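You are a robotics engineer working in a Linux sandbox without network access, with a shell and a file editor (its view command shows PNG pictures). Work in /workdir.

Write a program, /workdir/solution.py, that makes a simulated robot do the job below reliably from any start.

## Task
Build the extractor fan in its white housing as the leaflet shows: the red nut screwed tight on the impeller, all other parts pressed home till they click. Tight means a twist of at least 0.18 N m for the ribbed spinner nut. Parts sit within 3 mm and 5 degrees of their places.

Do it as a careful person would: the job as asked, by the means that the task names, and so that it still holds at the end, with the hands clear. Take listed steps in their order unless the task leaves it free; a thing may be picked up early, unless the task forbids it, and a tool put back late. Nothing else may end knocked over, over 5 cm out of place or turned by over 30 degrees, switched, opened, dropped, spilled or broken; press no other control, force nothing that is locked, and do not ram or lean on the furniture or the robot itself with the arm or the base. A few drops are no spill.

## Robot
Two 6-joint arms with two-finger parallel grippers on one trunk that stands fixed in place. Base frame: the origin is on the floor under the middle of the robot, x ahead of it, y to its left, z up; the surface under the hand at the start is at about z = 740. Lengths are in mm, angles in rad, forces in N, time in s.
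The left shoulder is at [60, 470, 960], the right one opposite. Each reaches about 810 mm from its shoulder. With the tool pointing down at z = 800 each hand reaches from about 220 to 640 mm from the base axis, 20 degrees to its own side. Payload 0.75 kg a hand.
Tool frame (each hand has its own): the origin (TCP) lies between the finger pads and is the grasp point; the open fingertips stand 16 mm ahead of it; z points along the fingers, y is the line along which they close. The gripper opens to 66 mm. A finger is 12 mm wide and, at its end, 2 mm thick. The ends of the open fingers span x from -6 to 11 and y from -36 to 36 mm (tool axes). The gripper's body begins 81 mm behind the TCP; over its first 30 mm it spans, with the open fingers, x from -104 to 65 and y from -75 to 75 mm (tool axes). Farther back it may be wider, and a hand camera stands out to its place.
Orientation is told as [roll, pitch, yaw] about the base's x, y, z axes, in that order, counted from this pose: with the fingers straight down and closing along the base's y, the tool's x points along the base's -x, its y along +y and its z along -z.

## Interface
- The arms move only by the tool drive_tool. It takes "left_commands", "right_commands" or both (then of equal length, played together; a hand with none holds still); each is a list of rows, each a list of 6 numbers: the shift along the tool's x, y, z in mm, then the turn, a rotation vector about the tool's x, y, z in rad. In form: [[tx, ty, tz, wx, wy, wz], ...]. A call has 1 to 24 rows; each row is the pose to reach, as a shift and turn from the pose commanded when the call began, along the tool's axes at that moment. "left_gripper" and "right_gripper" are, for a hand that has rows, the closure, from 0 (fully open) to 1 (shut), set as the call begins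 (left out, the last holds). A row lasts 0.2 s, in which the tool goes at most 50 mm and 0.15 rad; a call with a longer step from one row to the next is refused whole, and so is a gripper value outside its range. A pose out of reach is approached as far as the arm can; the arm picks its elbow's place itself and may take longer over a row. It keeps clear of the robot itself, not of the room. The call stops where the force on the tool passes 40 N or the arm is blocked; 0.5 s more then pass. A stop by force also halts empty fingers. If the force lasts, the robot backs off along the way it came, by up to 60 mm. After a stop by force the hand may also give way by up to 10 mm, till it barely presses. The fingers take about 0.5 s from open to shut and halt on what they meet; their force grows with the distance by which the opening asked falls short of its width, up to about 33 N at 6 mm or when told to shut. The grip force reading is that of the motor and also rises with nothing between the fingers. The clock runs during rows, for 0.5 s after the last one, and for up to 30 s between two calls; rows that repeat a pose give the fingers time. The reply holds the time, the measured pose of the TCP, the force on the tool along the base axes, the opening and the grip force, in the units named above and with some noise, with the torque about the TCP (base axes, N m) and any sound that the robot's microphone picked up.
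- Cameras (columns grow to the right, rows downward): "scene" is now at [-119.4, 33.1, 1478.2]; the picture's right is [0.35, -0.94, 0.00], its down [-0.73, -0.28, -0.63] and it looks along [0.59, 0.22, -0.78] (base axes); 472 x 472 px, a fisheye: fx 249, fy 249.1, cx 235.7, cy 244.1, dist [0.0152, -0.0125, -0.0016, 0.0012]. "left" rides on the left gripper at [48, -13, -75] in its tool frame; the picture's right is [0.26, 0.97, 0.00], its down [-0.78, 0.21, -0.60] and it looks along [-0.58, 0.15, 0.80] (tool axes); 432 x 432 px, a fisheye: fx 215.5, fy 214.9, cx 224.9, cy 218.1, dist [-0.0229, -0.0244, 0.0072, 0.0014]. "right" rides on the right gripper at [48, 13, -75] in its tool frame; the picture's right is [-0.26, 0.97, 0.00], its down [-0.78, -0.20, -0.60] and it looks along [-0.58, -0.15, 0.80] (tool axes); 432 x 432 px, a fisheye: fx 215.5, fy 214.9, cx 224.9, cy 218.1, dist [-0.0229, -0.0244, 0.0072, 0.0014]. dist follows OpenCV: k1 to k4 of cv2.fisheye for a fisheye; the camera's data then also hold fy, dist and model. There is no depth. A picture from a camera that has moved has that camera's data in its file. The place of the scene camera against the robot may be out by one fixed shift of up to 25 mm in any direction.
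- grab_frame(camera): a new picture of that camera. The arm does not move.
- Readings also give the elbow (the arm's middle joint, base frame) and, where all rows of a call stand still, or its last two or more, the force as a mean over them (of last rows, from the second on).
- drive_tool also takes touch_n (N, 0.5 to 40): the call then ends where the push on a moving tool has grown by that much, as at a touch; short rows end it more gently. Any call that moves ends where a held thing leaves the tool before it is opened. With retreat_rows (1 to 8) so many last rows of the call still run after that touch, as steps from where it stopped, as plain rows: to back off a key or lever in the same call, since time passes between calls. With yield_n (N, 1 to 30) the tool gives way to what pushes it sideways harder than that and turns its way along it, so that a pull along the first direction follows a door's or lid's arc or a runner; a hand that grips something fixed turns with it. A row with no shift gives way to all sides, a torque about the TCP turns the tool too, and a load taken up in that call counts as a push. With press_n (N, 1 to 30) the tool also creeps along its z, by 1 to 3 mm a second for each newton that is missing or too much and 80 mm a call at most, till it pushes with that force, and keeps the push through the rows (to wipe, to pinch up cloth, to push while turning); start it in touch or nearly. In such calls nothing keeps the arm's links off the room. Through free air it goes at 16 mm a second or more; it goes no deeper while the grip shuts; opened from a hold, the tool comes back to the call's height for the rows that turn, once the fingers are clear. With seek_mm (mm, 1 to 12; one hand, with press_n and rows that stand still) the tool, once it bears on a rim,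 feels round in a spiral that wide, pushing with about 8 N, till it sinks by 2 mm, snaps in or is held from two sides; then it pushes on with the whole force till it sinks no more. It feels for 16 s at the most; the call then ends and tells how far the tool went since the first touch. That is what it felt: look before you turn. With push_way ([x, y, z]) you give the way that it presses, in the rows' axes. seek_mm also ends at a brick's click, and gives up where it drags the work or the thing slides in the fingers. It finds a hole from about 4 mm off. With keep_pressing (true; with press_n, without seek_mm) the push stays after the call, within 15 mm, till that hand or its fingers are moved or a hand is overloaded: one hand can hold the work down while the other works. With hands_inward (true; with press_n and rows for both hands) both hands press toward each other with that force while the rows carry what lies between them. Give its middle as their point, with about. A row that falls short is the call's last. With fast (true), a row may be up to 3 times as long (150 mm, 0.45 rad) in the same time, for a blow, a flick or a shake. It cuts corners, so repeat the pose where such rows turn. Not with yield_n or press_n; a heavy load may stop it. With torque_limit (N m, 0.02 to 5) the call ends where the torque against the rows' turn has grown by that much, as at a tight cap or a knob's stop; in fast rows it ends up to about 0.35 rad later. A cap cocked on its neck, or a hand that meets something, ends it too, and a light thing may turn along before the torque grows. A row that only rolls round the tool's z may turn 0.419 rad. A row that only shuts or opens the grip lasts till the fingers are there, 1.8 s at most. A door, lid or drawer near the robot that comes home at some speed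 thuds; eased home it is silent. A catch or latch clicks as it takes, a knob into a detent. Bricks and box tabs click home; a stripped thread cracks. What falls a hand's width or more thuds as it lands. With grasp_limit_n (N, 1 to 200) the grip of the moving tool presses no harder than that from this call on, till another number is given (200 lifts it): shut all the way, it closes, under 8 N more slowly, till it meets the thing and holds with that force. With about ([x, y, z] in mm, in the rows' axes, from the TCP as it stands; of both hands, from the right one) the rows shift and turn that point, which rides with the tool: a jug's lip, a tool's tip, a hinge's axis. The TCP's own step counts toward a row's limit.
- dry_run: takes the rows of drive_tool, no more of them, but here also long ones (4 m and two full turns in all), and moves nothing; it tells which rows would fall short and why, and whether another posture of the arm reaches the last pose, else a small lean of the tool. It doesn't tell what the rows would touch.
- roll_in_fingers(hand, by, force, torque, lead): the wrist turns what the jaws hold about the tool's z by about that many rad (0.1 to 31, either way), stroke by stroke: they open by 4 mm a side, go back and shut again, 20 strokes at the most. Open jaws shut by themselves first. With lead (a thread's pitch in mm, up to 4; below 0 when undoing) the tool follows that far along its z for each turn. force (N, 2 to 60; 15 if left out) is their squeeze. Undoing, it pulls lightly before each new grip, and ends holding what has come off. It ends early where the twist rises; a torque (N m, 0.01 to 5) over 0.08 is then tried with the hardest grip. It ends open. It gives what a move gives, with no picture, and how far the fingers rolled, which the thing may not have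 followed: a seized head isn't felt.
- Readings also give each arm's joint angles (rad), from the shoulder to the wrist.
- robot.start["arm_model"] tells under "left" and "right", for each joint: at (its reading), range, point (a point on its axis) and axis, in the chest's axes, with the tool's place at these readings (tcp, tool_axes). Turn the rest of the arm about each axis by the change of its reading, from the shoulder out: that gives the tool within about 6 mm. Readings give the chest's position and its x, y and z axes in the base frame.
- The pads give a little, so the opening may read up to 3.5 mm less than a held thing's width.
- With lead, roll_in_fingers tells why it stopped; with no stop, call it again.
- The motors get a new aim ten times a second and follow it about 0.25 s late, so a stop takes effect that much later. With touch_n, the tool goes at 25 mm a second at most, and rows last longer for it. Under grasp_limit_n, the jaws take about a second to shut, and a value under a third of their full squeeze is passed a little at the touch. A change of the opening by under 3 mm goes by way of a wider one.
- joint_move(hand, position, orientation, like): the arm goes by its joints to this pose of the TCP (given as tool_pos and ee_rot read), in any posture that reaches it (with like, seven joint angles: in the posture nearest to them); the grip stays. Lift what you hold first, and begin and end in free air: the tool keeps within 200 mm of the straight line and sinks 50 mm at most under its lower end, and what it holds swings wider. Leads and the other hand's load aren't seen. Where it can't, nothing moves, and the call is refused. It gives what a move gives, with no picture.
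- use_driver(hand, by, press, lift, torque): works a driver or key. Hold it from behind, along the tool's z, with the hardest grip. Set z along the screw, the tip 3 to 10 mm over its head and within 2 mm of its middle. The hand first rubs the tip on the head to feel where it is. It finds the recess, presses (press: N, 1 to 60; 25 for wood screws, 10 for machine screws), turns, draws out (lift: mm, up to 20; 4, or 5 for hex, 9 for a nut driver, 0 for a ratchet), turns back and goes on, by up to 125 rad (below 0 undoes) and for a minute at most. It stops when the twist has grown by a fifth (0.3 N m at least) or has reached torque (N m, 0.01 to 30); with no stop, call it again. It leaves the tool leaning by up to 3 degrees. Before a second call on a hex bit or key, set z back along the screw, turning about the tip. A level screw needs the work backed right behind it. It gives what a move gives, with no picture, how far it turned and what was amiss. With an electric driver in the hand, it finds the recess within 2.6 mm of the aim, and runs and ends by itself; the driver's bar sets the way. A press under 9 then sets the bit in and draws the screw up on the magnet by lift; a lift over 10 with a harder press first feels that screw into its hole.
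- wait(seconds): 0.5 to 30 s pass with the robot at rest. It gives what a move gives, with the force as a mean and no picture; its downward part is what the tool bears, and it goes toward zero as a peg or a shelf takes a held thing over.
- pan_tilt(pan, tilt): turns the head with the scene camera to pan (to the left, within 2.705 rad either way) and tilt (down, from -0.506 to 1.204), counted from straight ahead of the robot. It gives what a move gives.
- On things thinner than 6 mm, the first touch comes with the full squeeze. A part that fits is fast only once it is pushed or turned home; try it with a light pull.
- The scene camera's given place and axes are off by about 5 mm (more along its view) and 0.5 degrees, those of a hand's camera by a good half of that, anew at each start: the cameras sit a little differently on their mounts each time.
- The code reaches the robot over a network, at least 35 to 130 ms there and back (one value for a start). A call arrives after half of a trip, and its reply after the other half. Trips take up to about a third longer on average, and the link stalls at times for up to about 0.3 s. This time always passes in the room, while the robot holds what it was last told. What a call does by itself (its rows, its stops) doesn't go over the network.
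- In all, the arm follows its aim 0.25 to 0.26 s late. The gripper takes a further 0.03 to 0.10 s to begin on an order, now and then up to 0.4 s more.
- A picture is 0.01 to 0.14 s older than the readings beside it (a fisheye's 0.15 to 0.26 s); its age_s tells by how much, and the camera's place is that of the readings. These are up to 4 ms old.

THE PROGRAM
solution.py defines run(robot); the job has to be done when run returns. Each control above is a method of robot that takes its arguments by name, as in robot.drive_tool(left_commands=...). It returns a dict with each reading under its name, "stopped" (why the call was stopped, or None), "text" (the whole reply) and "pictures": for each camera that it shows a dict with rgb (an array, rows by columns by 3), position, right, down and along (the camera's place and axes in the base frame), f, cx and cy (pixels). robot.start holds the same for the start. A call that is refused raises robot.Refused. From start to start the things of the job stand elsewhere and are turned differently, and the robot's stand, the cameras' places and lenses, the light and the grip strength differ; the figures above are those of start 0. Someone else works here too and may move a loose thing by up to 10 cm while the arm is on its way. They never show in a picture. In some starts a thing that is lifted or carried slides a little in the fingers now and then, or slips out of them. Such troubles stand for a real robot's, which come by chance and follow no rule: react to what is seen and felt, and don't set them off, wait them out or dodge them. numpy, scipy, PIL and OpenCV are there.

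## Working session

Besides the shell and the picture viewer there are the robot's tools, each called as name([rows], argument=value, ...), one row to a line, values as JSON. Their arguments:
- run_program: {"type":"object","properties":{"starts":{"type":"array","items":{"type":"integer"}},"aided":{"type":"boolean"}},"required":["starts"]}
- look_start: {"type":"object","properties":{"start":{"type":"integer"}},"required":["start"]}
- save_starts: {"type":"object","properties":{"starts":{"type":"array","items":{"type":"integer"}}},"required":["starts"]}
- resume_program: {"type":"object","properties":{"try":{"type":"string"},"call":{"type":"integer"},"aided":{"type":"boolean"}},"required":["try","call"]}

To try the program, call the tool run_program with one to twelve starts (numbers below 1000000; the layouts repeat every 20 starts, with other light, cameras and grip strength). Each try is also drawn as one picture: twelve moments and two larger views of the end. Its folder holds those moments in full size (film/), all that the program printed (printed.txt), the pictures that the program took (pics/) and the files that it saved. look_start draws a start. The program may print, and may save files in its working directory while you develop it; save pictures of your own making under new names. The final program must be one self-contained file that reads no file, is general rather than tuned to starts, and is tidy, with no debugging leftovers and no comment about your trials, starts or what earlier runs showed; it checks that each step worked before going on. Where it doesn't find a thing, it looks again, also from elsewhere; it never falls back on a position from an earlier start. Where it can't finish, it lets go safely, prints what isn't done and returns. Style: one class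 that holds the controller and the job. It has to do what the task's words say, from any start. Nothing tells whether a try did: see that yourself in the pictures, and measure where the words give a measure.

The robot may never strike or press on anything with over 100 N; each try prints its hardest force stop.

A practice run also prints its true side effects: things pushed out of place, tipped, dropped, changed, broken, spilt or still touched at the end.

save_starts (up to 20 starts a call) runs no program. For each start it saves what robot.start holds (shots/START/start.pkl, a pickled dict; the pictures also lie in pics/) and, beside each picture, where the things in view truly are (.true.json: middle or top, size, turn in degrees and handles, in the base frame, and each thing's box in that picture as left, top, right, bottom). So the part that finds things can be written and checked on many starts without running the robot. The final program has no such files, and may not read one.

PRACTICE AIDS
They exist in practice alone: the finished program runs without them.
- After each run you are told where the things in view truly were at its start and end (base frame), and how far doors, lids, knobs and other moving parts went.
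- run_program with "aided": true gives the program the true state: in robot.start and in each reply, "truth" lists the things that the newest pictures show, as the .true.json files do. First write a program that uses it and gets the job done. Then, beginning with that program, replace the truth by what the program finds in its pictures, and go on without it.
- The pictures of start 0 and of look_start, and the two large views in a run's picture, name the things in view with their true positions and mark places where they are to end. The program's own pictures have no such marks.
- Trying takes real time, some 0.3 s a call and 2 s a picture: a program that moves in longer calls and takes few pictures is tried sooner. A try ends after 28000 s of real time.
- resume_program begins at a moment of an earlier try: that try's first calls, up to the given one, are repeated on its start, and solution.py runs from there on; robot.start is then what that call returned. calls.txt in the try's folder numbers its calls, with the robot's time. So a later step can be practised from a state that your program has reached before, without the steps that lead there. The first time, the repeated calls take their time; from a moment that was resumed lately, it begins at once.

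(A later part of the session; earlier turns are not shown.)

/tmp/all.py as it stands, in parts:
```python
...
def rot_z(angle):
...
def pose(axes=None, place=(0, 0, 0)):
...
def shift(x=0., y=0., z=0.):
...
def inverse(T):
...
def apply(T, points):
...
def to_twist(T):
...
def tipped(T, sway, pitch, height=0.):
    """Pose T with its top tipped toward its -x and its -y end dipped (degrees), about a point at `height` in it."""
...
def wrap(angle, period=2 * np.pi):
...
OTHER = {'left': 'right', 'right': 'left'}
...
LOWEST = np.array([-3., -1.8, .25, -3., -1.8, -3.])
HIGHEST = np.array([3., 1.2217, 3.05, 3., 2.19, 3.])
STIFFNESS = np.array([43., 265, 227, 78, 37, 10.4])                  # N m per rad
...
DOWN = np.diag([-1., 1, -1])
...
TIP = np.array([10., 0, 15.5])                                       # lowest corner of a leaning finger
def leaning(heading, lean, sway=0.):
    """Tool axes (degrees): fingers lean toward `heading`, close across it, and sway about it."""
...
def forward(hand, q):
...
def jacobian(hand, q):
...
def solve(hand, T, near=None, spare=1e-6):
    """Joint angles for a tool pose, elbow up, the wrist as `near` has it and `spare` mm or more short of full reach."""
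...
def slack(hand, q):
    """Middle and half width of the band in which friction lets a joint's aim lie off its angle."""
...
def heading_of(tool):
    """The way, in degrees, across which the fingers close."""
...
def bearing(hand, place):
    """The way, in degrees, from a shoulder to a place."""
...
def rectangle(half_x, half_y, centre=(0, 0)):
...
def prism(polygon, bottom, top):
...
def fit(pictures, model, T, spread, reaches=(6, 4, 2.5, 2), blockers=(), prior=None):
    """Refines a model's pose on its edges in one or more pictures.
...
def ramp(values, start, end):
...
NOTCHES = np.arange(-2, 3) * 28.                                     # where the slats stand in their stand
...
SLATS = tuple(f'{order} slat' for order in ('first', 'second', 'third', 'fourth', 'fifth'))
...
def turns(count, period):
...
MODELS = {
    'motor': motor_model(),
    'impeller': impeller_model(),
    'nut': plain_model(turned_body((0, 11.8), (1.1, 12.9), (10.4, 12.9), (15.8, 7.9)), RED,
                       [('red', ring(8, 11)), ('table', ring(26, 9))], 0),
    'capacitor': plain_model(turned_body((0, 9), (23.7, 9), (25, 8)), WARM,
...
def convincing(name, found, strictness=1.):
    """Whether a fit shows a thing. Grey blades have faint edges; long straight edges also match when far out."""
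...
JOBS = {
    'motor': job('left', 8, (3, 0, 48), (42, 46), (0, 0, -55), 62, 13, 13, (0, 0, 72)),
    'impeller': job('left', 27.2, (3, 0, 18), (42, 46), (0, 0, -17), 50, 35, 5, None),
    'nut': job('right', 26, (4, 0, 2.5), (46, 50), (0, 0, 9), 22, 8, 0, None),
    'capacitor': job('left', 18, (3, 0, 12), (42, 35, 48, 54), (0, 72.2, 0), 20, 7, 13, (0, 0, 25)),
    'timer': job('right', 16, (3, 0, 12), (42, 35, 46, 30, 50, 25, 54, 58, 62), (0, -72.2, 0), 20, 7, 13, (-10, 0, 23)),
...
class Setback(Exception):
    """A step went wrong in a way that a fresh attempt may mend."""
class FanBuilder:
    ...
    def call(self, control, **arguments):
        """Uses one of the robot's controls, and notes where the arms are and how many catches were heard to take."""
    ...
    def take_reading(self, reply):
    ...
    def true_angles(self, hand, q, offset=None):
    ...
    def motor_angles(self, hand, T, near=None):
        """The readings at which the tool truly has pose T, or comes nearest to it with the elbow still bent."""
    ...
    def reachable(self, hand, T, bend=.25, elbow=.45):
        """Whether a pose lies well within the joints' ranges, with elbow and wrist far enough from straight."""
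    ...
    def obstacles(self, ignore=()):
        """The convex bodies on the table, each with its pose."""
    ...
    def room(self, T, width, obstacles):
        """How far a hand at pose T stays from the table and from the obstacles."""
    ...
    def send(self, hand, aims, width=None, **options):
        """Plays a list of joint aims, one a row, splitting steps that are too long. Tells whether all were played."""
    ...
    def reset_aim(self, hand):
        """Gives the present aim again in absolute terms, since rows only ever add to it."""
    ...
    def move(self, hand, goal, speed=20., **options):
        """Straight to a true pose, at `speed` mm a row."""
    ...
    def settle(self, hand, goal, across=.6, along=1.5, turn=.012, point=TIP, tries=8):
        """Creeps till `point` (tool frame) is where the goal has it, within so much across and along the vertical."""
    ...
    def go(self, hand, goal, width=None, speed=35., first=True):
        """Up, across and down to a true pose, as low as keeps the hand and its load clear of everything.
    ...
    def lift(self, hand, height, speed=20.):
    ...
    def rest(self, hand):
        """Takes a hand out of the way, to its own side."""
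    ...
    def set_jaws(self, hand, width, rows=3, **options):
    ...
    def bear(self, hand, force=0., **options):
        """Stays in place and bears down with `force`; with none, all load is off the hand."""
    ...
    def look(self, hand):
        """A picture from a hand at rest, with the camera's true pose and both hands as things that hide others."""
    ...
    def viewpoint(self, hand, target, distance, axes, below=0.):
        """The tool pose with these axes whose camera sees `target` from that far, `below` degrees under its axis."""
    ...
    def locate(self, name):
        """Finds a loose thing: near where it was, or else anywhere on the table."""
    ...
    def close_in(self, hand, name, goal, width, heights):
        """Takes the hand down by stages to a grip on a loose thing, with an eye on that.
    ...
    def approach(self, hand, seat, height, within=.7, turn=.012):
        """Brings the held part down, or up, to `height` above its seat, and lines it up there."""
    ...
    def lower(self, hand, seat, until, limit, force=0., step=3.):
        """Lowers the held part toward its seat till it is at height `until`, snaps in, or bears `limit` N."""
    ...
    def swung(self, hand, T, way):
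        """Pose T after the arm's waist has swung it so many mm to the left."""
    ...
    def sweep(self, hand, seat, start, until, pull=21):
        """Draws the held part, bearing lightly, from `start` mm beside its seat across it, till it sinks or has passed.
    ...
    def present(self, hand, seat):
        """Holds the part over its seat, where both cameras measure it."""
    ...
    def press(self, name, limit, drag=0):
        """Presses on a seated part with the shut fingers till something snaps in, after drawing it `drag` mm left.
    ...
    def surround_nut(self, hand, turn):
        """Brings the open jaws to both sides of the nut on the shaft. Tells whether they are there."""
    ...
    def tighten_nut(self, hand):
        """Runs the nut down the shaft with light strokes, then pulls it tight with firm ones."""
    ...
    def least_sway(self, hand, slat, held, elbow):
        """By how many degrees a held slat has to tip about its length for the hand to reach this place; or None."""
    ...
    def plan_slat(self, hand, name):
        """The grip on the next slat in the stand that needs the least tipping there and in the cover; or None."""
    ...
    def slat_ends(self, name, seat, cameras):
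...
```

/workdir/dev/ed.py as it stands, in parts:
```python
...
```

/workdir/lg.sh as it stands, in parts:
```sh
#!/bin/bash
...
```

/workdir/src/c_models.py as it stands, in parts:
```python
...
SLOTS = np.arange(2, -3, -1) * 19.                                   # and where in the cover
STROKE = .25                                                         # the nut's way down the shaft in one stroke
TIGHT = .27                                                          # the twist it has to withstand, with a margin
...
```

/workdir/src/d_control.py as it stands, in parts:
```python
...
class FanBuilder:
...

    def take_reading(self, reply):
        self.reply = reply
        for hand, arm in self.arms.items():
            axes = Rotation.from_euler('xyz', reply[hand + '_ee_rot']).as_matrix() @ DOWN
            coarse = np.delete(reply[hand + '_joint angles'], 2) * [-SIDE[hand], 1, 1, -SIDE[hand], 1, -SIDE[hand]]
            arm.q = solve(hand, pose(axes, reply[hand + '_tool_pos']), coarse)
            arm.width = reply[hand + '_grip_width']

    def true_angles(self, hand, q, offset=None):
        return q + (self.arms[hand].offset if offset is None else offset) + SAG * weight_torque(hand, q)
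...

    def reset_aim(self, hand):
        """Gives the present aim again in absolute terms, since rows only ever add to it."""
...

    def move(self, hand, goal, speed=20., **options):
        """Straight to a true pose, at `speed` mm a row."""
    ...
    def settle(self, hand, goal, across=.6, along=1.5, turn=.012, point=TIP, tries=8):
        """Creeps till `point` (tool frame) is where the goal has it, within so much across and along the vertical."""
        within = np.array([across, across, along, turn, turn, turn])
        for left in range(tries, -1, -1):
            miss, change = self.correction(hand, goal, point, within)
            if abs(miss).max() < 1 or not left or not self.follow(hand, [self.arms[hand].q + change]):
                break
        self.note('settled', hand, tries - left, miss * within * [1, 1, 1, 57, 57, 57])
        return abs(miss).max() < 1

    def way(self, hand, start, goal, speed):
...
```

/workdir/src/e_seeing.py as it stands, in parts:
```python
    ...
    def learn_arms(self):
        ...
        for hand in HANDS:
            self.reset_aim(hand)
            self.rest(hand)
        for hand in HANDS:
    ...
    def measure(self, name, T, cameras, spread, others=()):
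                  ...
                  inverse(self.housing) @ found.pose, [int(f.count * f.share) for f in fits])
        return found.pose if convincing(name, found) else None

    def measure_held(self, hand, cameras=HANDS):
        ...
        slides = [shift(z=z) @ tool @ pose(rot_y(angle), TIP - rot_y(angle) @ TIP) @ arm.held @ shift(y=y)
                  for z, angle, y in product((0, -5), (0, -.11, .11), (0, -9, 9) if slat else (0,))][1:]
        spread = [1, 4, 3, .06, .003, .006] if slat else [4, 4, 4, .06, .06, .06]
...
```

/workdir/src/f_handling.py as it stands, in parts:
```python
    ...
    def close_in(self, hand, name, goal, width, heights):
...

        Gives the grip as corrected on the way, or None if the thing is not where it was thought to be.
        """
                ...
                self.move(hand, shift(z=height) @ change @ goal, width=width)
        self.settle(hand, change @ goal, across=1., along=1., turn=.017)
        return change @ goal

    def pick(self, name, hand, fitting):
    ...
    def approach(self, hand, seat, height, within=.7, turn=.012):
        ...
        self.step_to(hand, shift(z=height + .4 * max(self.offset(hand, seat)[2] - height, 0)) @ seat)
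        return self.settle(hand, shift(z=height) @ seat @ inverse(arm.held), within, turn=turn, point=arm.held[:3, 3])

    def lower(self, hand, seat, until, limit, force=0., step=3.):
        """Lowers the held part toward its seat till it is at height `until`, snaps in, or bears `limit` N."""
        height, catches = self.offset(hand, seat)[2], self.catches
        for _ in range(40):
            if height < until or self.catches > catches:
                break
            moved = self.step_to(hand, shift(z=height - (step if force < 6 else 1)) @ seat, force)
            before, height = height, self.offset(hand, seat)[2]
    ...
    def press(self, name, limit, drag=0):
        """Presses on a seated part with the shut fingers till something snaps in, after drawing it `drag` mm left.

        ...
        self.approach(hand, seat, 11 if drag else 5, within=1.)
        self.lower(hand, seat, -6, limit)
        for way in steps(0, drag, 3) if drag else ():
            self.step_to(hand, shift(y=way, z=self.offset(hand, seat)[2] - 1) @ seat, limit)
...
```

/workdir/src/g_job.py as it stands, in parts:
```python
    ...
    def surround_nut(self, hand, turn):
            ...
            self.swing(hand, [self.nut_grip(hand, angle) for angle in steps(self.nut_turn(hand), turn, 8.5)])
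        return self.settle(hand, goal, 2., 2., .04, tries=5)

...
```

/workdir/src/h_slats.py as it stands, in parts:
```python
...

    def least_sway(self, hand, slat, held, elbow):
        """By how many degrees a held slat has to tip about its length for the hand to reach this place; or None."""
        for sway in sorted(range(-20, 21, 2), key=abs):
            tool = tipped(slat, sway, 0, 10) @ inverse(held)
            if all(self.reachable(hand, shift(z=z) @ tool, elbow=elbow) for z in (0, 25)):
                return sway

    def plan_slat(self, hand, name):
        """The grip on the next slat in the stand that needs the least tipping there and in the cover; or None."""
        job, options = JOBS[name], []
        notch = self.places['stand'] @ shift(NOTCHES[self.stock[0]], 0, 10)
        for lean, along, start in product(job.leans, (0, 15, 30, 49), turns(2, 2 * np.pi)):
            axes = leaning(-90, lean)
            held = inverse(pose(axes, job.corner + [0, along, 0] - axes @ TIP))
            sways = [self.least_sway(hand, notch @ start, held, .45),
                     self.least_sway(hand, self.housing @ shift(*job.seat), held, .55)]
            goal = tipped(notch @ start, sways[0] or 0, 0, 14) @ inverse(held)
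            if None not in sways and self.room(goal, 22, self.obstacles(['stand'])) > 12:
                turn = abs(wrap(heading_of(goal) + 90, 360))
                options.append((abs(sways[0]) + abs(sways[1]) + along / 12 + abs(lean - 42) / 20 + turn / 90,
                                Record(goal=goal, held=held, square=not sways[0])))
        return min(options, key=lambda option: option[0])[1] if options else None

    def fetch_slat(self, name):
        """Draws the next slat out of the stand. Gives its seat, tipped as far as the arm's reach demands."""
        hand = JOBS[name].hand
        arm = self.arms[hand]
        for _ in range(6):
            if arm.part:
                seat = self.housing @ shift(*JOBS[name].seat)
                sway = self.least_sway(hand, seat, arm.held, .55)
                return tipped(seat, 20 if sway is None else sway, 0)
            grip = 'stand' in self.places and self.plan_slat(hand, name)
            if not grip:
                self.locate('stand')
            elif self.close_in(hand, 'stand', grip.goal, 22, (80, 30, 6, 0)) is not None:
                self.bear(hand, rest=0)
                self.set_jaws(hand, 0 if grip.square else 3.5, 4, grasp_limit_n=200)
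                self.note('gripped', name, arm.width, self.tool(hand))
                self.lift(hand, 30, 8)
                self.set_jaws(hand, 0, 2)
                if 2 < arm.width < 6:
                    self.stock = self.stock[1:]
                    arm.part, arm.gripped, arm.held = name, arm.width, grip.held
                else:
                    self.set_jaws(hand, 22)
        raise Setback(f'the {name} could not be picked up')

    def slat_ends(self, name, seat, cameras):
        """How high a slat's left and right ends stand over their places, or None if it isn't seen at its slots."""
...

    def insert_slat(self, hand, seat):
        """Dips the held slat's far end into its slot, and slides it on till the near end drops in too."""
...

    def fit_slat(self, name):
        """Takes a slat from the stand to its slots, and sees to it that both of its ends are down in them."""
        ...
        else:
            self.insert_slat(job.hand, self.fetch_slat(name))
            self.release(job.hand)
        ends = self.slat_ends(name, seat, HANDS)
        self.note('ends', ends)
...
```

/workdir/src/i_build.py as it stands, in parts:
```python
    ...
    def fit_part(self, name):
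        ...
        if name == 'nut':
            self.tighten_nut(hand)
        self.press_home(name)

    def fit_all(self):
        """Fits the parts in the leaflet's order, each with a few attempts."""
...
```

```bash
cd /workdir/dev && cat > t51.py <<'EOF'
from lib import *
P,d=load('050_start36'); b=d['b']; hand='left'
print('room at touch', b.room(forward(hand,b.true_angles(hand,np.radians([-22.8,65.49,37.82,-64.69,65.78,93.91]))),66,b.obstacles(['fifth slat']+list(SLATS))))
for name in SLATS:
    job=JOBS[name]; print(name)
    for lean in (66,62,58,52,46,38):
        row=[]
        for along in (0,15,30,40,49):
            axes=leaning(-90,lean); held=inverse(pose(axes,job.corner+[0,along,0]-axes@TIP)); seat=b.housing@shift(*job.seat)
            sw=b.least_sway(hand,seat,held,.55)
            if sw is None: row.append('      -      '); continue
            T=tipped(seat,sw,0,10)@inverse(held)
            row.append('s%2d e%2.0f r%4.0f '%(sw,np.degrees(b.motor_angles(hand,shift(z=10)@T)[2]),b.room(T,15,[(MODELS['cover'].hull,b.housing)] if 0 else [(prism(rectangle(93,18,(0,75)),0,42),b.housing)])))
        print('  ',lean,*row,sep='|')
EOF
python3 t51.py; grep -n -i "camera body\|HAND_BODIES" /workdir/src/*.py | head -3
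```

```text
room at touch 17.179897471806044
first slat
  |66|      -      |s20 e37 r  -9 |s16 e37 r  -6 |s12 e36 r  -5 |s10 e36 r  -5 
  |62|      -      |s18 e35 r  -4 |s14 e35 r  -3 |s12 e36 r  -3 |s10 e36 r  -4 
  |58|      -      |s18 e34 r  -1 |s14 e34 r  -1 |s12 e34 r  -2 |s10 e34 r  -3 
  |52|      -      |s20 e36 r   2 |s16 e35 r   1 |s14 e35 r  -0 |s12 e35 r  -2 
  |46|      -      |      -      |s18 e35 r   3 |s16 e35 r   1 |s14 e35 r  -1 
  |38|      -      |      -      |      -      |s20 e37 r   2 |s18 e36 r  -1 
second slat
  |66|s12 e35 r  -4 |s 8 e36 r  -2 |s 4 e37 r  -2 |s 2 e38 r  -2 |s 0 e38 r  -2 
  |62|s12 e35 r  -0 |s 8 e35 r   1 |s 4 e35 r   1 |s 2 e35 r  -0 |s 0 e36 r  -1 
  |58|s12 e33 r   2 |s 8 e33 r   3 |s 6 e36 r   1 |s 2 e32 r   0 |s 0 e32 r  -1 
  |52|s14 e33 r   4 |s12 e36 r   5 |s 8 e35 r   3 |s 6 e35 r   1 |s 4 e35 r  -1 
  |46|s18 e36 r   8 |s14 e35 r   8 |s10 e33 r   5 |s 8 e33 r   2 |s 8 e37 r  -0 
  |38|      -      |s18 e35 r  10 |s16 e37 r   5 |s14 e38 r   2 |s12 e37 r   0 
third slat
  |66|s 2 e37 r   2 |s 0 e40 r   1 |s 0 e45 r  -0 |s 0 e48 r  -1 |s 0 e50 r  -2 
  |62|s 2 e35 r   2 |s 0 e38 r   4 |s 0 e43 r   1 |s 0 e46 r  -0 |s 0 e48 r  -1 
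  |58|s 4 e35 r   5 |s 0 e34 r   6 |s 0 e40 r   3 |s 0 e43 r   1 |s 0 e46 r  -1 
  |52|s 8 e36 r   8 |s 4 e36 r   8 |s 0 e34 r   5 |s 0 e38 r   3 |s 0 e41 r  -0 
  |46|s10 e34 r  10 |s 8 e37 r  10 |s 4 e35 r   7 |s 2 e35 r   4 |s 0 e35 r   0 
  |38|s16 e36 r  16 |s12 e35 r  12 |s10 e38 r   8 |s 8 e38 r   4 |s 6 e37 r   1 
fourth slat
  |66|s 0 e47 r   2 |s 0 e51 r   1 |s 0 e55 r  -0 |s 0 e57 r  -1 |s 0 e59 r  -2 
  |62|s 0 e45 r   4 |s 0 e49 r   4 |s 0 e53 r   1 |s 0 e56 r  -0 |s 0 e57 r  -1 
  |58|s 0 e42 r   5 |s 0 e47 r   6 |s 0 e51 r   3 |s 0 e54 r   1 |s 0 e56 r  -1 
  |52|s 0 e36 r  10 |s 0 e42 r   9 |s 0 e47 r   5 |s 0 e50 r   3 |s 0 e52 r  -0 
  |46|s 4 e36 r  14 |s 0 e34 r  12 |s 0 e41 r   7 |s 0 e44 r   4 |s 0 e47 r   0 
  |38|s10 e37 r  19 |s 6 e35 r  14 |s 4 e38 r   8 |s 2 e38 r   5 |s 0 e38 r   1 
fifth slat
  |66|s 0 e56 r   2 |s 0 e60 r   1 |s 0 e63 r  -0 |s 0 e65 r  -1 |s 0 e66 r  -2 
  |62|s 0 e54 r   4 |s 0 e58 r   4 |s 0 e61 r   1 |s 0 e63 r  -0 |s 0 e65 r  -1 
  |58|s 0 e52 r   5 |s 0 e56 r   6 |s 0 e60 r   3 |s 0 e62 r   1 |s 0 e64 r  -1 
  |52|s 0 e48 r  10 |s 0 e52 r   9 |s 0 e56 r   5 |s 0 e58 r   3 |s 0 e60 r  -0 
  |46|s 0 e41 r  17 |s 0 e47 r  12 |s 0 e51 r   7 |s 0 e54 r   4 |s 0 e56 r   0 
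  |38|s 4 e37 r  20 |s 0 e36 r  16 |s 0 e42 r   9 |s 0 e46 r   5 |s 0 e49 r   1 
/workdir/src/c_models.py:21:HAND_BODIES = [prism(rectangle(28, 76), -135, -78), prism(rectangle(22, 38, (44, 0)), -100, -71),
/workdir/src/c_models.py:33:    return np.concatenate([skin(finger_bodies(width), 5.), skin(HAND_BODIES)])
/workdir/src/d_control.py:74:    def hand_bodies(self, hand):
```

```bash
cd /workdir && for d in runs/050*; do echo "$(basename $d): $(grep -h -o -E "(timer|capacitor|switch) (5[0-9][0-9]) -?[0-9]+ 8(1|2[0-5])[0-9]* y-?[0-9]+ t[0-9]+" $d/log.txt | tr '\n' ';')"; done; sed -n '/measure timer/,/RESULT timer/p' runs/050_start32/log.txt | grep -v -E "picture|align" | cut -c1-130; sed -n '/measure capacitor/,/RESULT capacitor/p' runs/050_start32/log.txt | grep -v -E "picture|align" | cut -c1-130; python3 - <<'EOF'
import pickle
d=pickle.load(open('/workdir/runs/050_start32/dump.pkl','rb'))
last={}
for i,(k,kw,r) in enumerate(d['replies']):
    T=r.get('truth') or []
    T=T['things'] if isinstance(T,dict) else T
    for t in T:
        if any(w in t['name'] for w in ('timer','capac','switch')): last[t['name']]=(i,t)
for v in last.values(): print(v)
EOF
```

```text
050_start28: capacitor 579 72 819 y2 t2;timer 580 -72 819 y-90 t1;switch 508 0 818 y-90 t3;
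050_start31: capacitor 580 72 820 y-39 t5;timer 580 -72 818 y-89 t0;switch 508 0 818 y-90 t1;
050_start32: capacitor 580 72 819 y19 t4;timer 580 -72 821 y-91 t2;switch 508 0 818 y-90 t1;
050_start35: capacitor 580 72 819 y-7 t3;timer 580 -72 819 y-90 t1;switch 508 0 818 y-90 t1;
050_start36: capacitor 579 72 819 y-1 t3;timer 580 -72 819 y-89 t1;switch 508 0 819 y-90 t0;
050_start38: capacitor 580 73 819 y57 t1;timer 580 -72 819 y-91 t0;switch 508 0 819 y-90 t2;
929.5 c616 measure timer 0.67 46 [ 1.45 -0.25  1.46 -0.35 -3.47  0.65] T[ -0.4 -72.4  20.2  -0.9  -2.2   0.4] [24, 30, 26, 30, 4, 
935.3 c621 settled right 3 [-0.54 -0.62 -1.09 -0.1  -0.01  0.05]
936.4 c622 lower 0.00 [-2.18 -2.23  9.15  0.11 -0.   -0.18] 14.80
937.4 c623 lower 0.00 [-2.05 -0.63  8.2   0.15  0.08  0.25] 14.80
938.5 c624 lower 0.00 [-0.46 -0.64  7.71  0.24 -0.29 -0.09] 14.80
939.5 c625 lower 2.50 [-0.59 -0.53  7.12  0.1  -0.05 -0.07] 14.80
940.5 c626 lower 2.50 [-0.59 -0.53  6.82  0.1  -0.05 -0.07] 14.80
941.6 c627 lower 5.00 [-0.41 -0.44  5.72 -0.1  -0.03  0.27] 14.80
942.6 c628 lower 5.00 [-0.33 -0.12  4.55 -0.1  -0.16 -0.02] 14.80
943.7 c629 lower 5.00 [-0.3  -0.08  4.32  0.   -0.04  0.04] 14.80
944.7 c630 lower 7.50 [-0.5  -0.12  4.11 -0.04  0.14  0.12] 14.80
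945.7 c631 lower 8 [-0.62 -0.27  3.74  0.01  0.   -0.19] 14.80
946.9 c632 lower 2.50 [-0.4  -0.32  3.24 -0.24  0.14  0.11] 14.80
   c633 !! heard: snap
947.9 c633 lower 5.00 [-0.48 -0.29  1.48 -0.24 -0.05 -0.16] 14.80
952.8 c637 checkpoint timerin
952.8 c637 RESULT timer 3
872.5 c571 measure capacitor 0.56 24 [-0.39 -0.48  1.51 -2.02  5.41  0.06] T[ -0.9  72.5  20.7  -7.    0.8 130.4] [7, 13, 7, 2, 2,
877.5 c575 settled left 2 [-0.02 -0.21 -0.93 -0.04  0.08  0.06]
878.6 c576 lower 0.00 [-2.1  -0.26 10.65  0.06  0.11 -0.12] 16.50
879.6 c577 lower 2.50 [ 1.12  0.9   7.1   0.19 -0.43  0.03] 16.50
880.6 c578 lower 0.00 [-0.24  0.25  6.1   0.04 -0.06 -0.04] 16.50
881.7 c579 lower 0.00 [-0.39 -0.02  5.69  0.03 -0.01 -0.05] 16.50
882.7 c580 lower 2.50 [-0.33  0.07  5.09  0.03 -0.01 -0.05] 16.50
883.8 c581 lower 2.50 [-0.38  0.13  4.9   0.04 -0.06  0.01] 16.50
884.8 c582 lower 5.00 [ 0.11  0.24  2.86  0.17 -0.15 -0.06] 16.50
   c583 !! heard: snap
885.8 c583 lower 5.00 [ 0.29  0.46  1.99  0.09 -0.16 -0.01] 16.50
890.7 c587 checkpoint capacitorin
890.7 c587 RESULT capacitor 2
(989, {'name': 'capacitor', 'centre': [580.0, 72.0, 819.0], 'size': [18.0, 18.0, 25.0], 'yaw': 19.0, 'tilt': 4, 'foot_top_z': [806.0, 832.0]})
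(1016, {'name': 'timer module', 'centre': [580.0, -72.0, 821.0], 'size': [16.0, 40.0, 25.0], 'yaw': -91.0, 'tilt': 2, 'foot_top_z': [808.0, 834.0]})
(958, {'name': 'switch module', 'centre': [508.0, 0.0, 818.0], 'size': [28.0, 18.0, 24.0], 'yaw': -90.0, 'tilt': 1, 'foot_top_z': [806.0, 830.0]})
```

```bash
cd /workdir/dev && cat > x.py <<'EOF'
from ed import *
sub(D,"""            arm.q = solve(hand, pose(axes, reply[hand + '_tool_pos']), coarse)
""","""            q = solve(hand, pose(axes, reply[hand + '_tool_pos']), coarse)
            firmness = jacobian(hand, q) * np.repeat([.01, .5], 3)[:, None]
            arm.q = q + np.linalg.solve(firmness.T @ firmness + np.eye(6), coarse - q)
""")
sub(D,"""    def take_reading(self, reply):
""","""    def take_reading(self, reply):
        \"\"\"Works out the joint angles from the tool's pose and the coarser joint readings together.\"\"\"
""")
cut(D,"    def reset_aim(","    def move(",'''    def aim_exactly(self, hand, aim):
        """Gives the joints an aim close by in absolute terms; rows only add to the last one, and stray a little."""
        arm, T = self.arms[hand], forward(hand, np.clip(aim, LOWEST, HIGHEST))
        try:
            reply = self.call('joint_move', hand=hand, position=T[:3, 3].tolist(), like=self.reply[hand + '_joint angles'],
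                              orientation=Rotation.from_matrix(T[:3, :3] @ DOWN).as_euler('xyz').tolist())
        except self.robot.Refused as reason:
            self.note('refused', reason)
            return self.send(hand, [aim] * 2)
        arm.unsure = bool(reply['stopped'])
        arm.aim = arm.q + slack(hand, arm.q)[0] if arm.unsure else np.clip(aim, LOWEST, HIGHEST)
        return not arm.unsure

    def follow(self, hand, path, width=None, force=None, rest=1, exact=False, **options):
        """Takes the joints along a path, leading each by what its friction needs.

        With `force` the hand also bears down by so many N on what it touches; `exact` is for one step in free air.
        """
        arm = self.arms[hand]
        start, last, aims = arm.q, arm.q, []
        for q in path:
            way = np.sign(q - last) * (abs(q - last) > 2e-4)
            middle, half = slack(hand, q)
            aims.append(q + middle + arm.trim[0] + way * (half + arm.trim[1]))
            if force:
                aims[-1] -= 1e-3 * force * jacobian(hand, q)[2] / STIFFNESS
            last = np.where(way != 0, q, last)
        done = self.aim_exactly(hand, aims[-1]) if exact else self.send(hand, aims + aims[-1:] * rest, width, **options)
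        if done and force is None:
            miss = np.clip(last - arm.q, -.01, .01) * abs(way) + .003 * way * (abs(arm.q - start) < 3e-4)
            gain = .12 * (1 if exact else ramp(arm.q[2], .6, 1.))
            arm.trim = np.clip(arm.trim + gain * miss * [np.ones(6), way], -.008, .008)
        return done

''')
sub(D,"not self.follow(hand, [self.arms[hand].q + change]):","not self.follow(hand, [self.arms[hand].q + change], exact=True):")
sub(D,"""        \"\"\"Creeps till `point` (tool frame) is where the goal has it, within so much across and along the vertical.\"\"\"""",
"""        \"\"\"Creeps till `point` (tool frame) is where the goal has it, within so much across and along the vertical.

        Gives the miss that is left, as a multiple of those bounds.
        \"\"\"""")
sub(D,"        return abs(miss).max() < 1\n","        return abs(miss).max()\n")
sub(D,"            self.reset_aim(hand)\n","            self.aim_exactly(hand, arm.aim)\n")
sub(E,"            self.reset_aim(hand)\n","            self.aim_exactly(hand, self.arms[hand].aim)\n")
sub(G,"            self.reset_aim(hand)\n","            self.aim_exactly(hand, arm.aim)\n")
sub(G,"return self.settle(hand, goal, 2., 2., .04, tries=5)","return self.settle(hand, goal, 2., 2., .04, tries=5) < 1")
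sub(E,"return found.pose if convincing(name, found) else None","return found.pose if convincing(name, found, .8 if name == 'cover' else 1) else None")
sub(E,"product((0, -5), (0, -.11, .11)","product((0, -5, 5)[:2 + slat], (0, -.11, .11)")
sub(F,"""        self.settle(hand, change @ goal, across=1., along=1., turn=.017)
        return change @ goal
""","""        if self.settle(hand, change @ goal, across=1., along=1., turn=.017) < 3:
            return change @ goal
        self.lift(hand, 70)
""")
sub(F,"Gives the grip as corrected on the way, or None if the thing is not where it was thought to be.","Gives the grip as corrected on the way, or None if the thing is not where it was thought to be or the hand\n        did not get there.")
sub(F,"""        return self.settle(hand, shift(z=height) @ seat @ inverse(arm.held), within, turn=turn, point=arm.held[:3, 3])
""","""        if self.settle(hand, shift(z=height) @ seat @ inverse(arm.held), within, turn=turn, point=arm.held[:3, 3]) > 5:
            self.lift(hand, 20, 6)
            raise Setback(f'the {hand} hand did not line up')
""")
cut(H,"    def least_sway(","    def plan_slat(",'''    def least_sway(self, hand, slat, held, elbow):
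        """By how many degrees a held slat has to tip about its length for the hand to reach this place; or None."""
        for sway in sorted(range(-20, 21, 2), key=abs):
            tool = tipped(slat, sway, 0, 10) @ inverse(held)
            if all(self.reachable(hand, shift(z=z) @ tool, elbow=elbow) for z in (0, 25)):
                return sway

    def slat_seat(self, hand):
        """The held slat's pose in its slots, tipped as far as the arm's reach demands."""
        arm = self.arms[hand]
        seat = self.housing @ shift(*JOBS[arm.part].seat)
        sway = self.least_sway(hand, tipped(seat, 0, DIP), arm.held, .53)
        return tipped(seat, 20 if sway is None else sway, 0)

''')
cut(H,"    def plan_slat(","    def slat_ends(",'''    def plan_slat(self, hand, name):
        """The grip on the next slat in the stand that needs the least tipping and stretching; or None."""
        job, options = JOBS[name], []
        notch, seat = self.places['stand'] @ shift(NOTCHES[self.stock[0]], 0, 10), self.housing @ shift(*job.seat)
        for lean, along, start in product(job.leans, (0, 15, 30, 49), turns(2, 2 * np.pi)):
            axes = leaning(-90, lean)
            held = inverse(pose(axes, job.corner + [0, along, 0] - axes @ TIP))
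            sways = [self.least_sway(hand, notch @ start, held, .45), self.least_sway(hand, seat, held, .55)]
            goal = tipped(notch @ start, sways[0] or 0, 0, 14) @ inverse(held)
            if None not in sways and self.room(goal, 22, self.obstacles(['stand'])) > 12:
                turn = abs(wrap(heading_of(goal) + 90, 360))
                stretch = max(.92 - self.motor_angles(hand, tipped(seat, sways[1], 0) @ inverse(held))[2], 0)
                options.append((abs(sways[0]) + abs(sways[1]) + 25 * stretch + along / 12 + abs(lean - 48) / 20 + turn / 90,
                                Record(goal=goal, held=held, square=not sways[0])))
        return min(options, key=lambda option: option[0])[1] if options else None

    def fetch_slat(self, name):
        """Draws the next slat out of the stand."""
        hand = JOBS[name].hand
        arm = self.arms[hand]
        for _ in range(6):
            if arm.part:
                return
            grip = 'stand' in self.places and self.plan_slat(hand, name)
            if not grip:
                self.locate('stand')
            elif self.close_in(hand, 'stand', grip.goal, 22, (80, 30, 6, 0)) is not None:
                self.bear(hand, rest=0)
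                self.set_jaws(hand, 0 if grip.square else 3.5, 4, grasp_limit_n=200)
                self.note('gripped', name, arm.width, to_twist(grip.held) * [1, 1, 1, 57, 57, 57], grip.square)
                self.lift(hand, 30, 8)
                self.set_jaws(hand, 0, 2)
                if 2 < arm.width < 6:
                    self.stock = self.stock[1:]
                    arm.part, arm.gripped, arm.held = name, arm.width, grip.held
                else:
                    self.set_jaws(hand, 22)
        raise Setback(f'the {name} could not be picked up')

''')
cut(H,"    def insert_slat(","    def fit_slat(",'''    def insert_slat(self, hand):
        """Dips the held slat's far end into its slot, and slides it on till the near end drops in too."""
        name = self.arms[hand].part
        job = JOBS[name]
        for out in (0, 0, 1.3, -1.3):
            self.present(hand, self.slat_seat(hand))
            seat = self.slat_seat(hand)
            aim = shift(x=out) @ seat
            dipped = tipped(aim, 0, DIP)
            self.approach(hand, self.swung(hand, dipped, 2.5), job.rim + 6)
            self.lower(hand, self.swung(hand, dipped, 2.5), 5, 2.5, step=2.5)
            self.sweep(hand, dipped, 2.5, 5, pull=12)
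            for limit in (job.limit, job.limit + 3):
                self.lower(hand, aim, 4 if limit == job.limit else 1, limit, 2.5)
                self.bear(hand, 2.5)
                ends, offset = self.slat_ends(name, seat, [OTHER[hand]]), self.offset(hand, seat)
                self.note('ends', ends, offset[:3], np.degrees(self.arms[hand].q[2]))
                highest = offset[2] + 5 if ends is None else ends.max()
                if highest < job.rim - 3 and abs(offset[0]) < 4:
                    return
                if highest > job.rim - .5:
                    break
            self.lift(hand, 22, 5)
        raise Setback(f'the {name} did not go into its slots')

''')
sub(H,"            self.insert_slat(job.hand, self.fetch_slat(name))\n","            self.fetch_slat(name)\n            self.insert_slat(job.hand)\n")
sub(C,"STROKE = .25 ","DIP = 2.5                                                            # degrees by which a slat's far end leads\nSTROKE = .25 ")
EOF
python3 x.py; cd ..; cat > dev/e23.py <<'EOF'
def experiment(b):
    def see():
        b.rest('right'); b.go('left',b.viewpoint('left',b.housing[:3,3],220,leaning(-40,20)))
        T=b.robot.grab_frame(camera='left')['truth']; T=T['things'] if isinstance(T,dict) else T
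        b.note('see',[(t['name'][:3],t['foot_top_z'],t['tilt']) for t in T if t['name'][:3] in('tim','cap','swi')])
    see()
    for limit in (6,12):
        b.press('timer',limit); b.press('capacitor',limit); see()
    b.withdraw()
EOF
./mk.sh e23 050_start32 timer
```

```text
runs/050_start32/ck_timer.pkl call 638
```

resume_program(try="050_start32", call=638, aided=true)

```text
start 32: the program ran to its end; ended at 1043 s after 63 calls; force stops 0; side effects: none; picture: runs/055_start32/film.png
truly, at the start (base frame, mm): fan impeller middle [603.0, 180.0, 753.0], turned -101.0 degrees; fan motor middle [386.0, 78.0, 776.0], turned -100.0 degrees; ribbed spinner nut middle [395.0, -245.0, 748.0], turned -118.0 degrees; capacitor middle [436.0, -382.0, 752.0], turned -112.0 degrees; timer module middle [724.0, -338.0, 752.0], turned -97.0 degrees; switch module middle [684.0, -419.0, 752.0], turned -94.0 degrees; fan cover middle [550.0, -216.0, 761.0], turned -85.0 degrees; grille slat middle [482.0, 368.0, 760.0], turned -111.0 degrees; grille slat middle [508.0, 358.0, 760.0], turned -111.0 degrees; grille slat middle [534.0, 348.0, 760.0], turned -111.0 degrees; grille slat middle [560.0, 338.0, 760.0], turned -111.0 degrees; grille slat middle [586.0, 327.0, 760.0], turned -111.0 degrees; slat stand middle [534.0, 348.0, 748.0], turned -111.0 degrees
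truly, at the end (base frame, mm): fan impeller middle [580.0, 1.0, 801.0], turned -104.0 degrees; ribbed spinner nut middle [580.0, 0.0, 822.0], turned -138.0 degrees; capacitor middle [579.0, 72.0, 819.0], turned 18.0 degrees; switch module middle [684.0, -419.0, 752.0], turned -94.0 degrees; fan cover middle [550.0, -216.0, 761.0], turned -85.0 degrees; grille slat middle [482.0, 368.0, 760.0], turned -111.0 degrees; grille slat middle [508.0, 358.0, 760.0], turned -111.0 degrees; grille slat middle [534.0, 348.0, 760.0], turned -111.0 degrees; grille slat middle [560.0, 338.0, 760.0], turned -111.0 degrees; grille slat middle [586.0, 327.0, 760.0], turned -111.0 degrees; slat stand middle [534.0, 348.0, 748.0], turned -111.0 degrees
```

```bash
cd /workdir; ./lg.sh 055 "truth"
```

```text
c641 see [('cap', [806.0, 832.0], 4), ('tim', [808.0, 834.0], 2), ('swi', [740.0, 764.0], 0)]
c646 settled right 1 [-0.6 0.58 -0.79 0.03 0.18 0.03]
c647 lower 0.00 [ 0.1 0.95 5.04 0.42 -0.04 -0.06] 0.00
c648 lower 2.50 [-1.12 -0.66 2.31 -0.12 0.05 0.09] 0.00
c649 lower 0.00 [ 0.88 0.65 2.77 0.17 -0.07 -0.03] 0.00
c650 lower 2.50 [ 1.17 0.81 1.68 0.02 -0.49 0.51] 0.00
c651 lower 2.50 [ 0.75 0.25 1.92 0.02 -0.22 -0.1 ] 0.00
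c652 lower 5.00 [ 0.88 0.21 1.36 -0.18 -0.19 0.47] 0.00
c653 lower 6 [ 0.56 0.06 1.35 -0.23 -0.37 0.22] 0.00
c661 settled left 3 [-0.86 -0.12 -0.93 0.01 0.03 0.04]
c662 lower 0.00 [-0.64 0.37 0.94 -0.09 0.06 0.15] 0.00
c663 lower 0 [-0.05 -0.72 1.02 -0.21 -0.07 -0.02] 0.00
c664 lower 2.50 [ 0.65 -0.72 1.03 -0.22 -0.31 -0.07] 0.00
c665 lower 5.00 [-0.02 0.34 0.15 0.23 -0.22 -0.08] 0.00
c666 lower 6 [-0.06 0.34 0.04 0.19 -0.16 -0.09] 0.00
c671 see [('cap', [806.0, 831.0], 0), ('tim', [806.0, 832.0], 1), ('swi', [740.0, 764.0], 0)]
c675 settled right 0 [ 0.94 0.14 -1.23 0.03 -0.25 -0.12]
c676 lower 0.00 [-0.32 0.54 2.04 0.1 0.09 0. ] 0.00
c677 lower 0 [ 0.27 0.91 1.6 0.08 -0.38 0.35] 0.00
c678 lower 2.50 [ 0.19 0.82 1.52 0.27 -0.04 0.22] 0.00
c679 lower 5.00 [ 0.61 0.77 1.61 0.12 -0.26 0.04] 0.00
c680 lower 7.50 [-1.26 -1.22 1.6 -0.24 -0.04 0.31] 0.00
c681 lower 10.00 [-1.45 -1.34 1.27 -0.16 -0.07 -0.04] 0.00
c682 lower 12 [-1.4 -1.36 1.16 -0.4 0.18 -0.28] 0.00
c689 settled left 1 [-0.33 0.24 0.56 0.15 0.11 -0.03]
c690 lower 0.00 [ 0.28 0.43 0.55 0.08 -0. 0.15] 0.00
c691 lower 0 [ 1.04 -0.05 0.6 -0.02 -0.36 0.19] 0.00
c692 lower 2.50 [ 1.32 -0.16 0.09 -0.03 -0.55 -0.06] 0.00
c693 lower 5.00 [ 1.16 -0.04 0.01 0.07 -0.34 -0.43] 0.00
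c694 lower 7.50 [ 0.42 0.26 0.14 -0.15 0.07 0.33] 0.00
c695 lower 10.00 [-0. 0.62 -0.15 0.82 -0.39 -0.27] 0.00
c696 lower 12 [-0.43 0.79 -0.31 0.76 -0.14 -0.33] 0.00
c700 see [('cap', [806.0, 831.0], 1), ('tim', [806.0, 831.0], 0), ('swi', [740.0, 764.0], 0)]
```

```bash
cd /workdir/dev && cat > x.py <<'EOF'
from ed import *
sub(F,'''    def lower(self, hand, seat, until, limit, force=0., step=3.):
        """Lowers the held part toward its seat till it is at height `until`, snaps in, or bears `limit` N."""
        height, catches = self.offset(hand, seat)[2], self.catches
        for _ in range(40):
            if height < until or self.catches > catches:
                break
''','''    def lower(self, hand, seat, until, limit, force=0., step=3., enough=0.):
        """Lowers the held part toward its seat till it is at height `until` or bears `limit` N.

        Once something has snapped in, a push of `enough` N will do.
        """
        height, catches = self.offset(hand, seat)[2], self.catches
        for _ in range(40):
            if self.catches > catches:
                limit = min(limit, enough)
            if height < until or (self.catches > catches and not enough):
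                break
''')
sub(F,"""        self.lower(hand, seat, -6, limit)
        for way""","""        self.lower(hand, seat, -6, limit, enough=FIRMLY)
        for way""")
sub(F,"till something snaps in, after drawing it `drag` mm left.","and draws it `drag` mm to the left meanwhile.")
sub(F,"with the shut fingers and draws","with the shut fingers, and draws")
sub(C,"STROKE = .25 ","FIRMLY = 7.5                                                         # the push that takes a part down after its click\nSTROKE = .25 ")
sub(I,"""            self.tighten_nut(hand)
""","""            self.tighten_nut(hand)
        elif name in ('capacitor', 'timer', 'switch') + SLATS:
            self.press(name, 10. if name in SLATS else FIRMLY)
""")
EOF
python3 x.py; cd ..; cat > dev/e24.py <<'EOF'
def experiment(b):
    R,L='right','left'
    def truth(cam=R):
        T=b.robot.grab_frame(camera=cam)['truth']; T=T['things'] if isinstance(T,dict) else T
        return {t['name']:t for t in T}
    nut=b.housing@shift(0,0,9); b.places['nut']=nut
    b.rest(L); b.surround_nut(R,0); b.note('before',_nut(b)); b.bear(R,1.,width=0,grasp_limit_n=7.5); b.set_jaws(R,0,2,grasp_limit_n=200)
    held=inverse(b.tool(R))@nut
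    b.lift(R,120,6); b.note('lifted',_nut(b))
    b.move(R,pose(rot_z(np.radians(10)),[400,-90,930.])@inverse(held),8); b.bear(R)
    t=truth(L); t.update(truth()); b.note('truth',t.get('fan motor'),t.get('ribbed spinner nut'),b.tool(R)@held)
    nut=b.tool(R)@held; can=apply(nut,[0,0,-52])
    axes=leaning(bearing(L,can),98); goal=pose(axes,can-axes@[3,0,6])
    b.go(L,goal@shift(z=-70),66,first=False); t=truth(L)
    if 'fan motor' in t:
        m=t['fan motor']; b.note('motor',m,can); goal[:3,3]+=np.r_[m['centre'][:2],m['foot_top_z'][0]+13]*[1,1,1]-can
    b.move(L,goal,8); b.settle(L,goal,1.5,1.5,.03); b.set_jaws(L,0,5,grasp_limit_n=200); b.note('left',b.arms[L].width)
    b.set_jaws(R,50,3); b.lift(R,45,8)
    t=truth(L); t.update(truth()); n=t['ribbed spinner nut']; b.note('nut',n,_nut(b))
    foot=np.r_[n['centre'][:2],n['foot_top_z'][0]]; axes=leaning(bearing(R,foot)+45,0)
    b.move(R,pose(axes,foot+[0,0,65]),10); b.move(R,pose(axes,foot+[0,0,45]),10)
    p=b.look(R); f=fit([p],MODELS['nut'],pose(None,foot),np.array([5,5,3,.03,.03,1e-6]),(12,8,5,3,2)); b.note('fit',f.share,f.pose[:3,3]-foot)
    if f.share>.4: foot=f.pose[:3,3]
    goal=pose(axes,foot+[0,0,18]); b.move(R,goal,6); b.settle(R,goal,.8,1,.02)
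    b.set_jaws(R,0,5,grasp_limit_n=200); b.bear(R); b.note('right',b.arms[R].width)
    b.note('checkpoint','hold')
    arm=b.arms[R]
    for k in range(60):
        b.call('drive_tool',right_commands=[[0,0,0,0,0,np.radians(1 if k<12 else 2)*(k>1)]]*2); 
        t=truth(); y=lambda n:t[n]['yaw'] if n in t else np.nan
        b.note('roll',k,'q6 %.1f'%np.degrees(arm.q[5]),'M %.2f'%b.reply['right_moment'][2],'ML %.2f'%b.reply['left_moment'][2],'n%.0f m%.0f i%.0f D%.0f'%(y('ribbed spinner nut'),y('fan motor'),y('fan impeller'),wrap(y('ribbed spinner nut')-y('fan motor'),360)),arm.width)
        if b.cracked and k>5: break
EOF
./mk.sh e24 050_start32 nut; grep " stroke True" runs/050_start32/log.txt | cut -c1-140
```

```text
runs/050_start32/ck_nut.pkl call 516
700.2 c450 stroke True False 23.00 [2.63 0.63 1.23] 1 n-59 m-74 i-59 D15 z814.0
712.0 c457 stroke True False 23.00 [2.88 1.06 2.04] 1 n-96 m-81 i-66 D-15 z814.0
722.7 c464 stroke True True 23.00 [-0.03  2.47  3.03] 0 n-101 m-85 i-71 D-16 z814.0
737.5 c473 stroke True False 24.00 [3.28 0.35 0.67] 0 n-130 m-109 i-96 D-21 z814.0
765.0 c493 stroke True True 23.00 [-0.61  2.69  4.9 ] 0 n-138 m-116 i-103 D-22 z817.0
```

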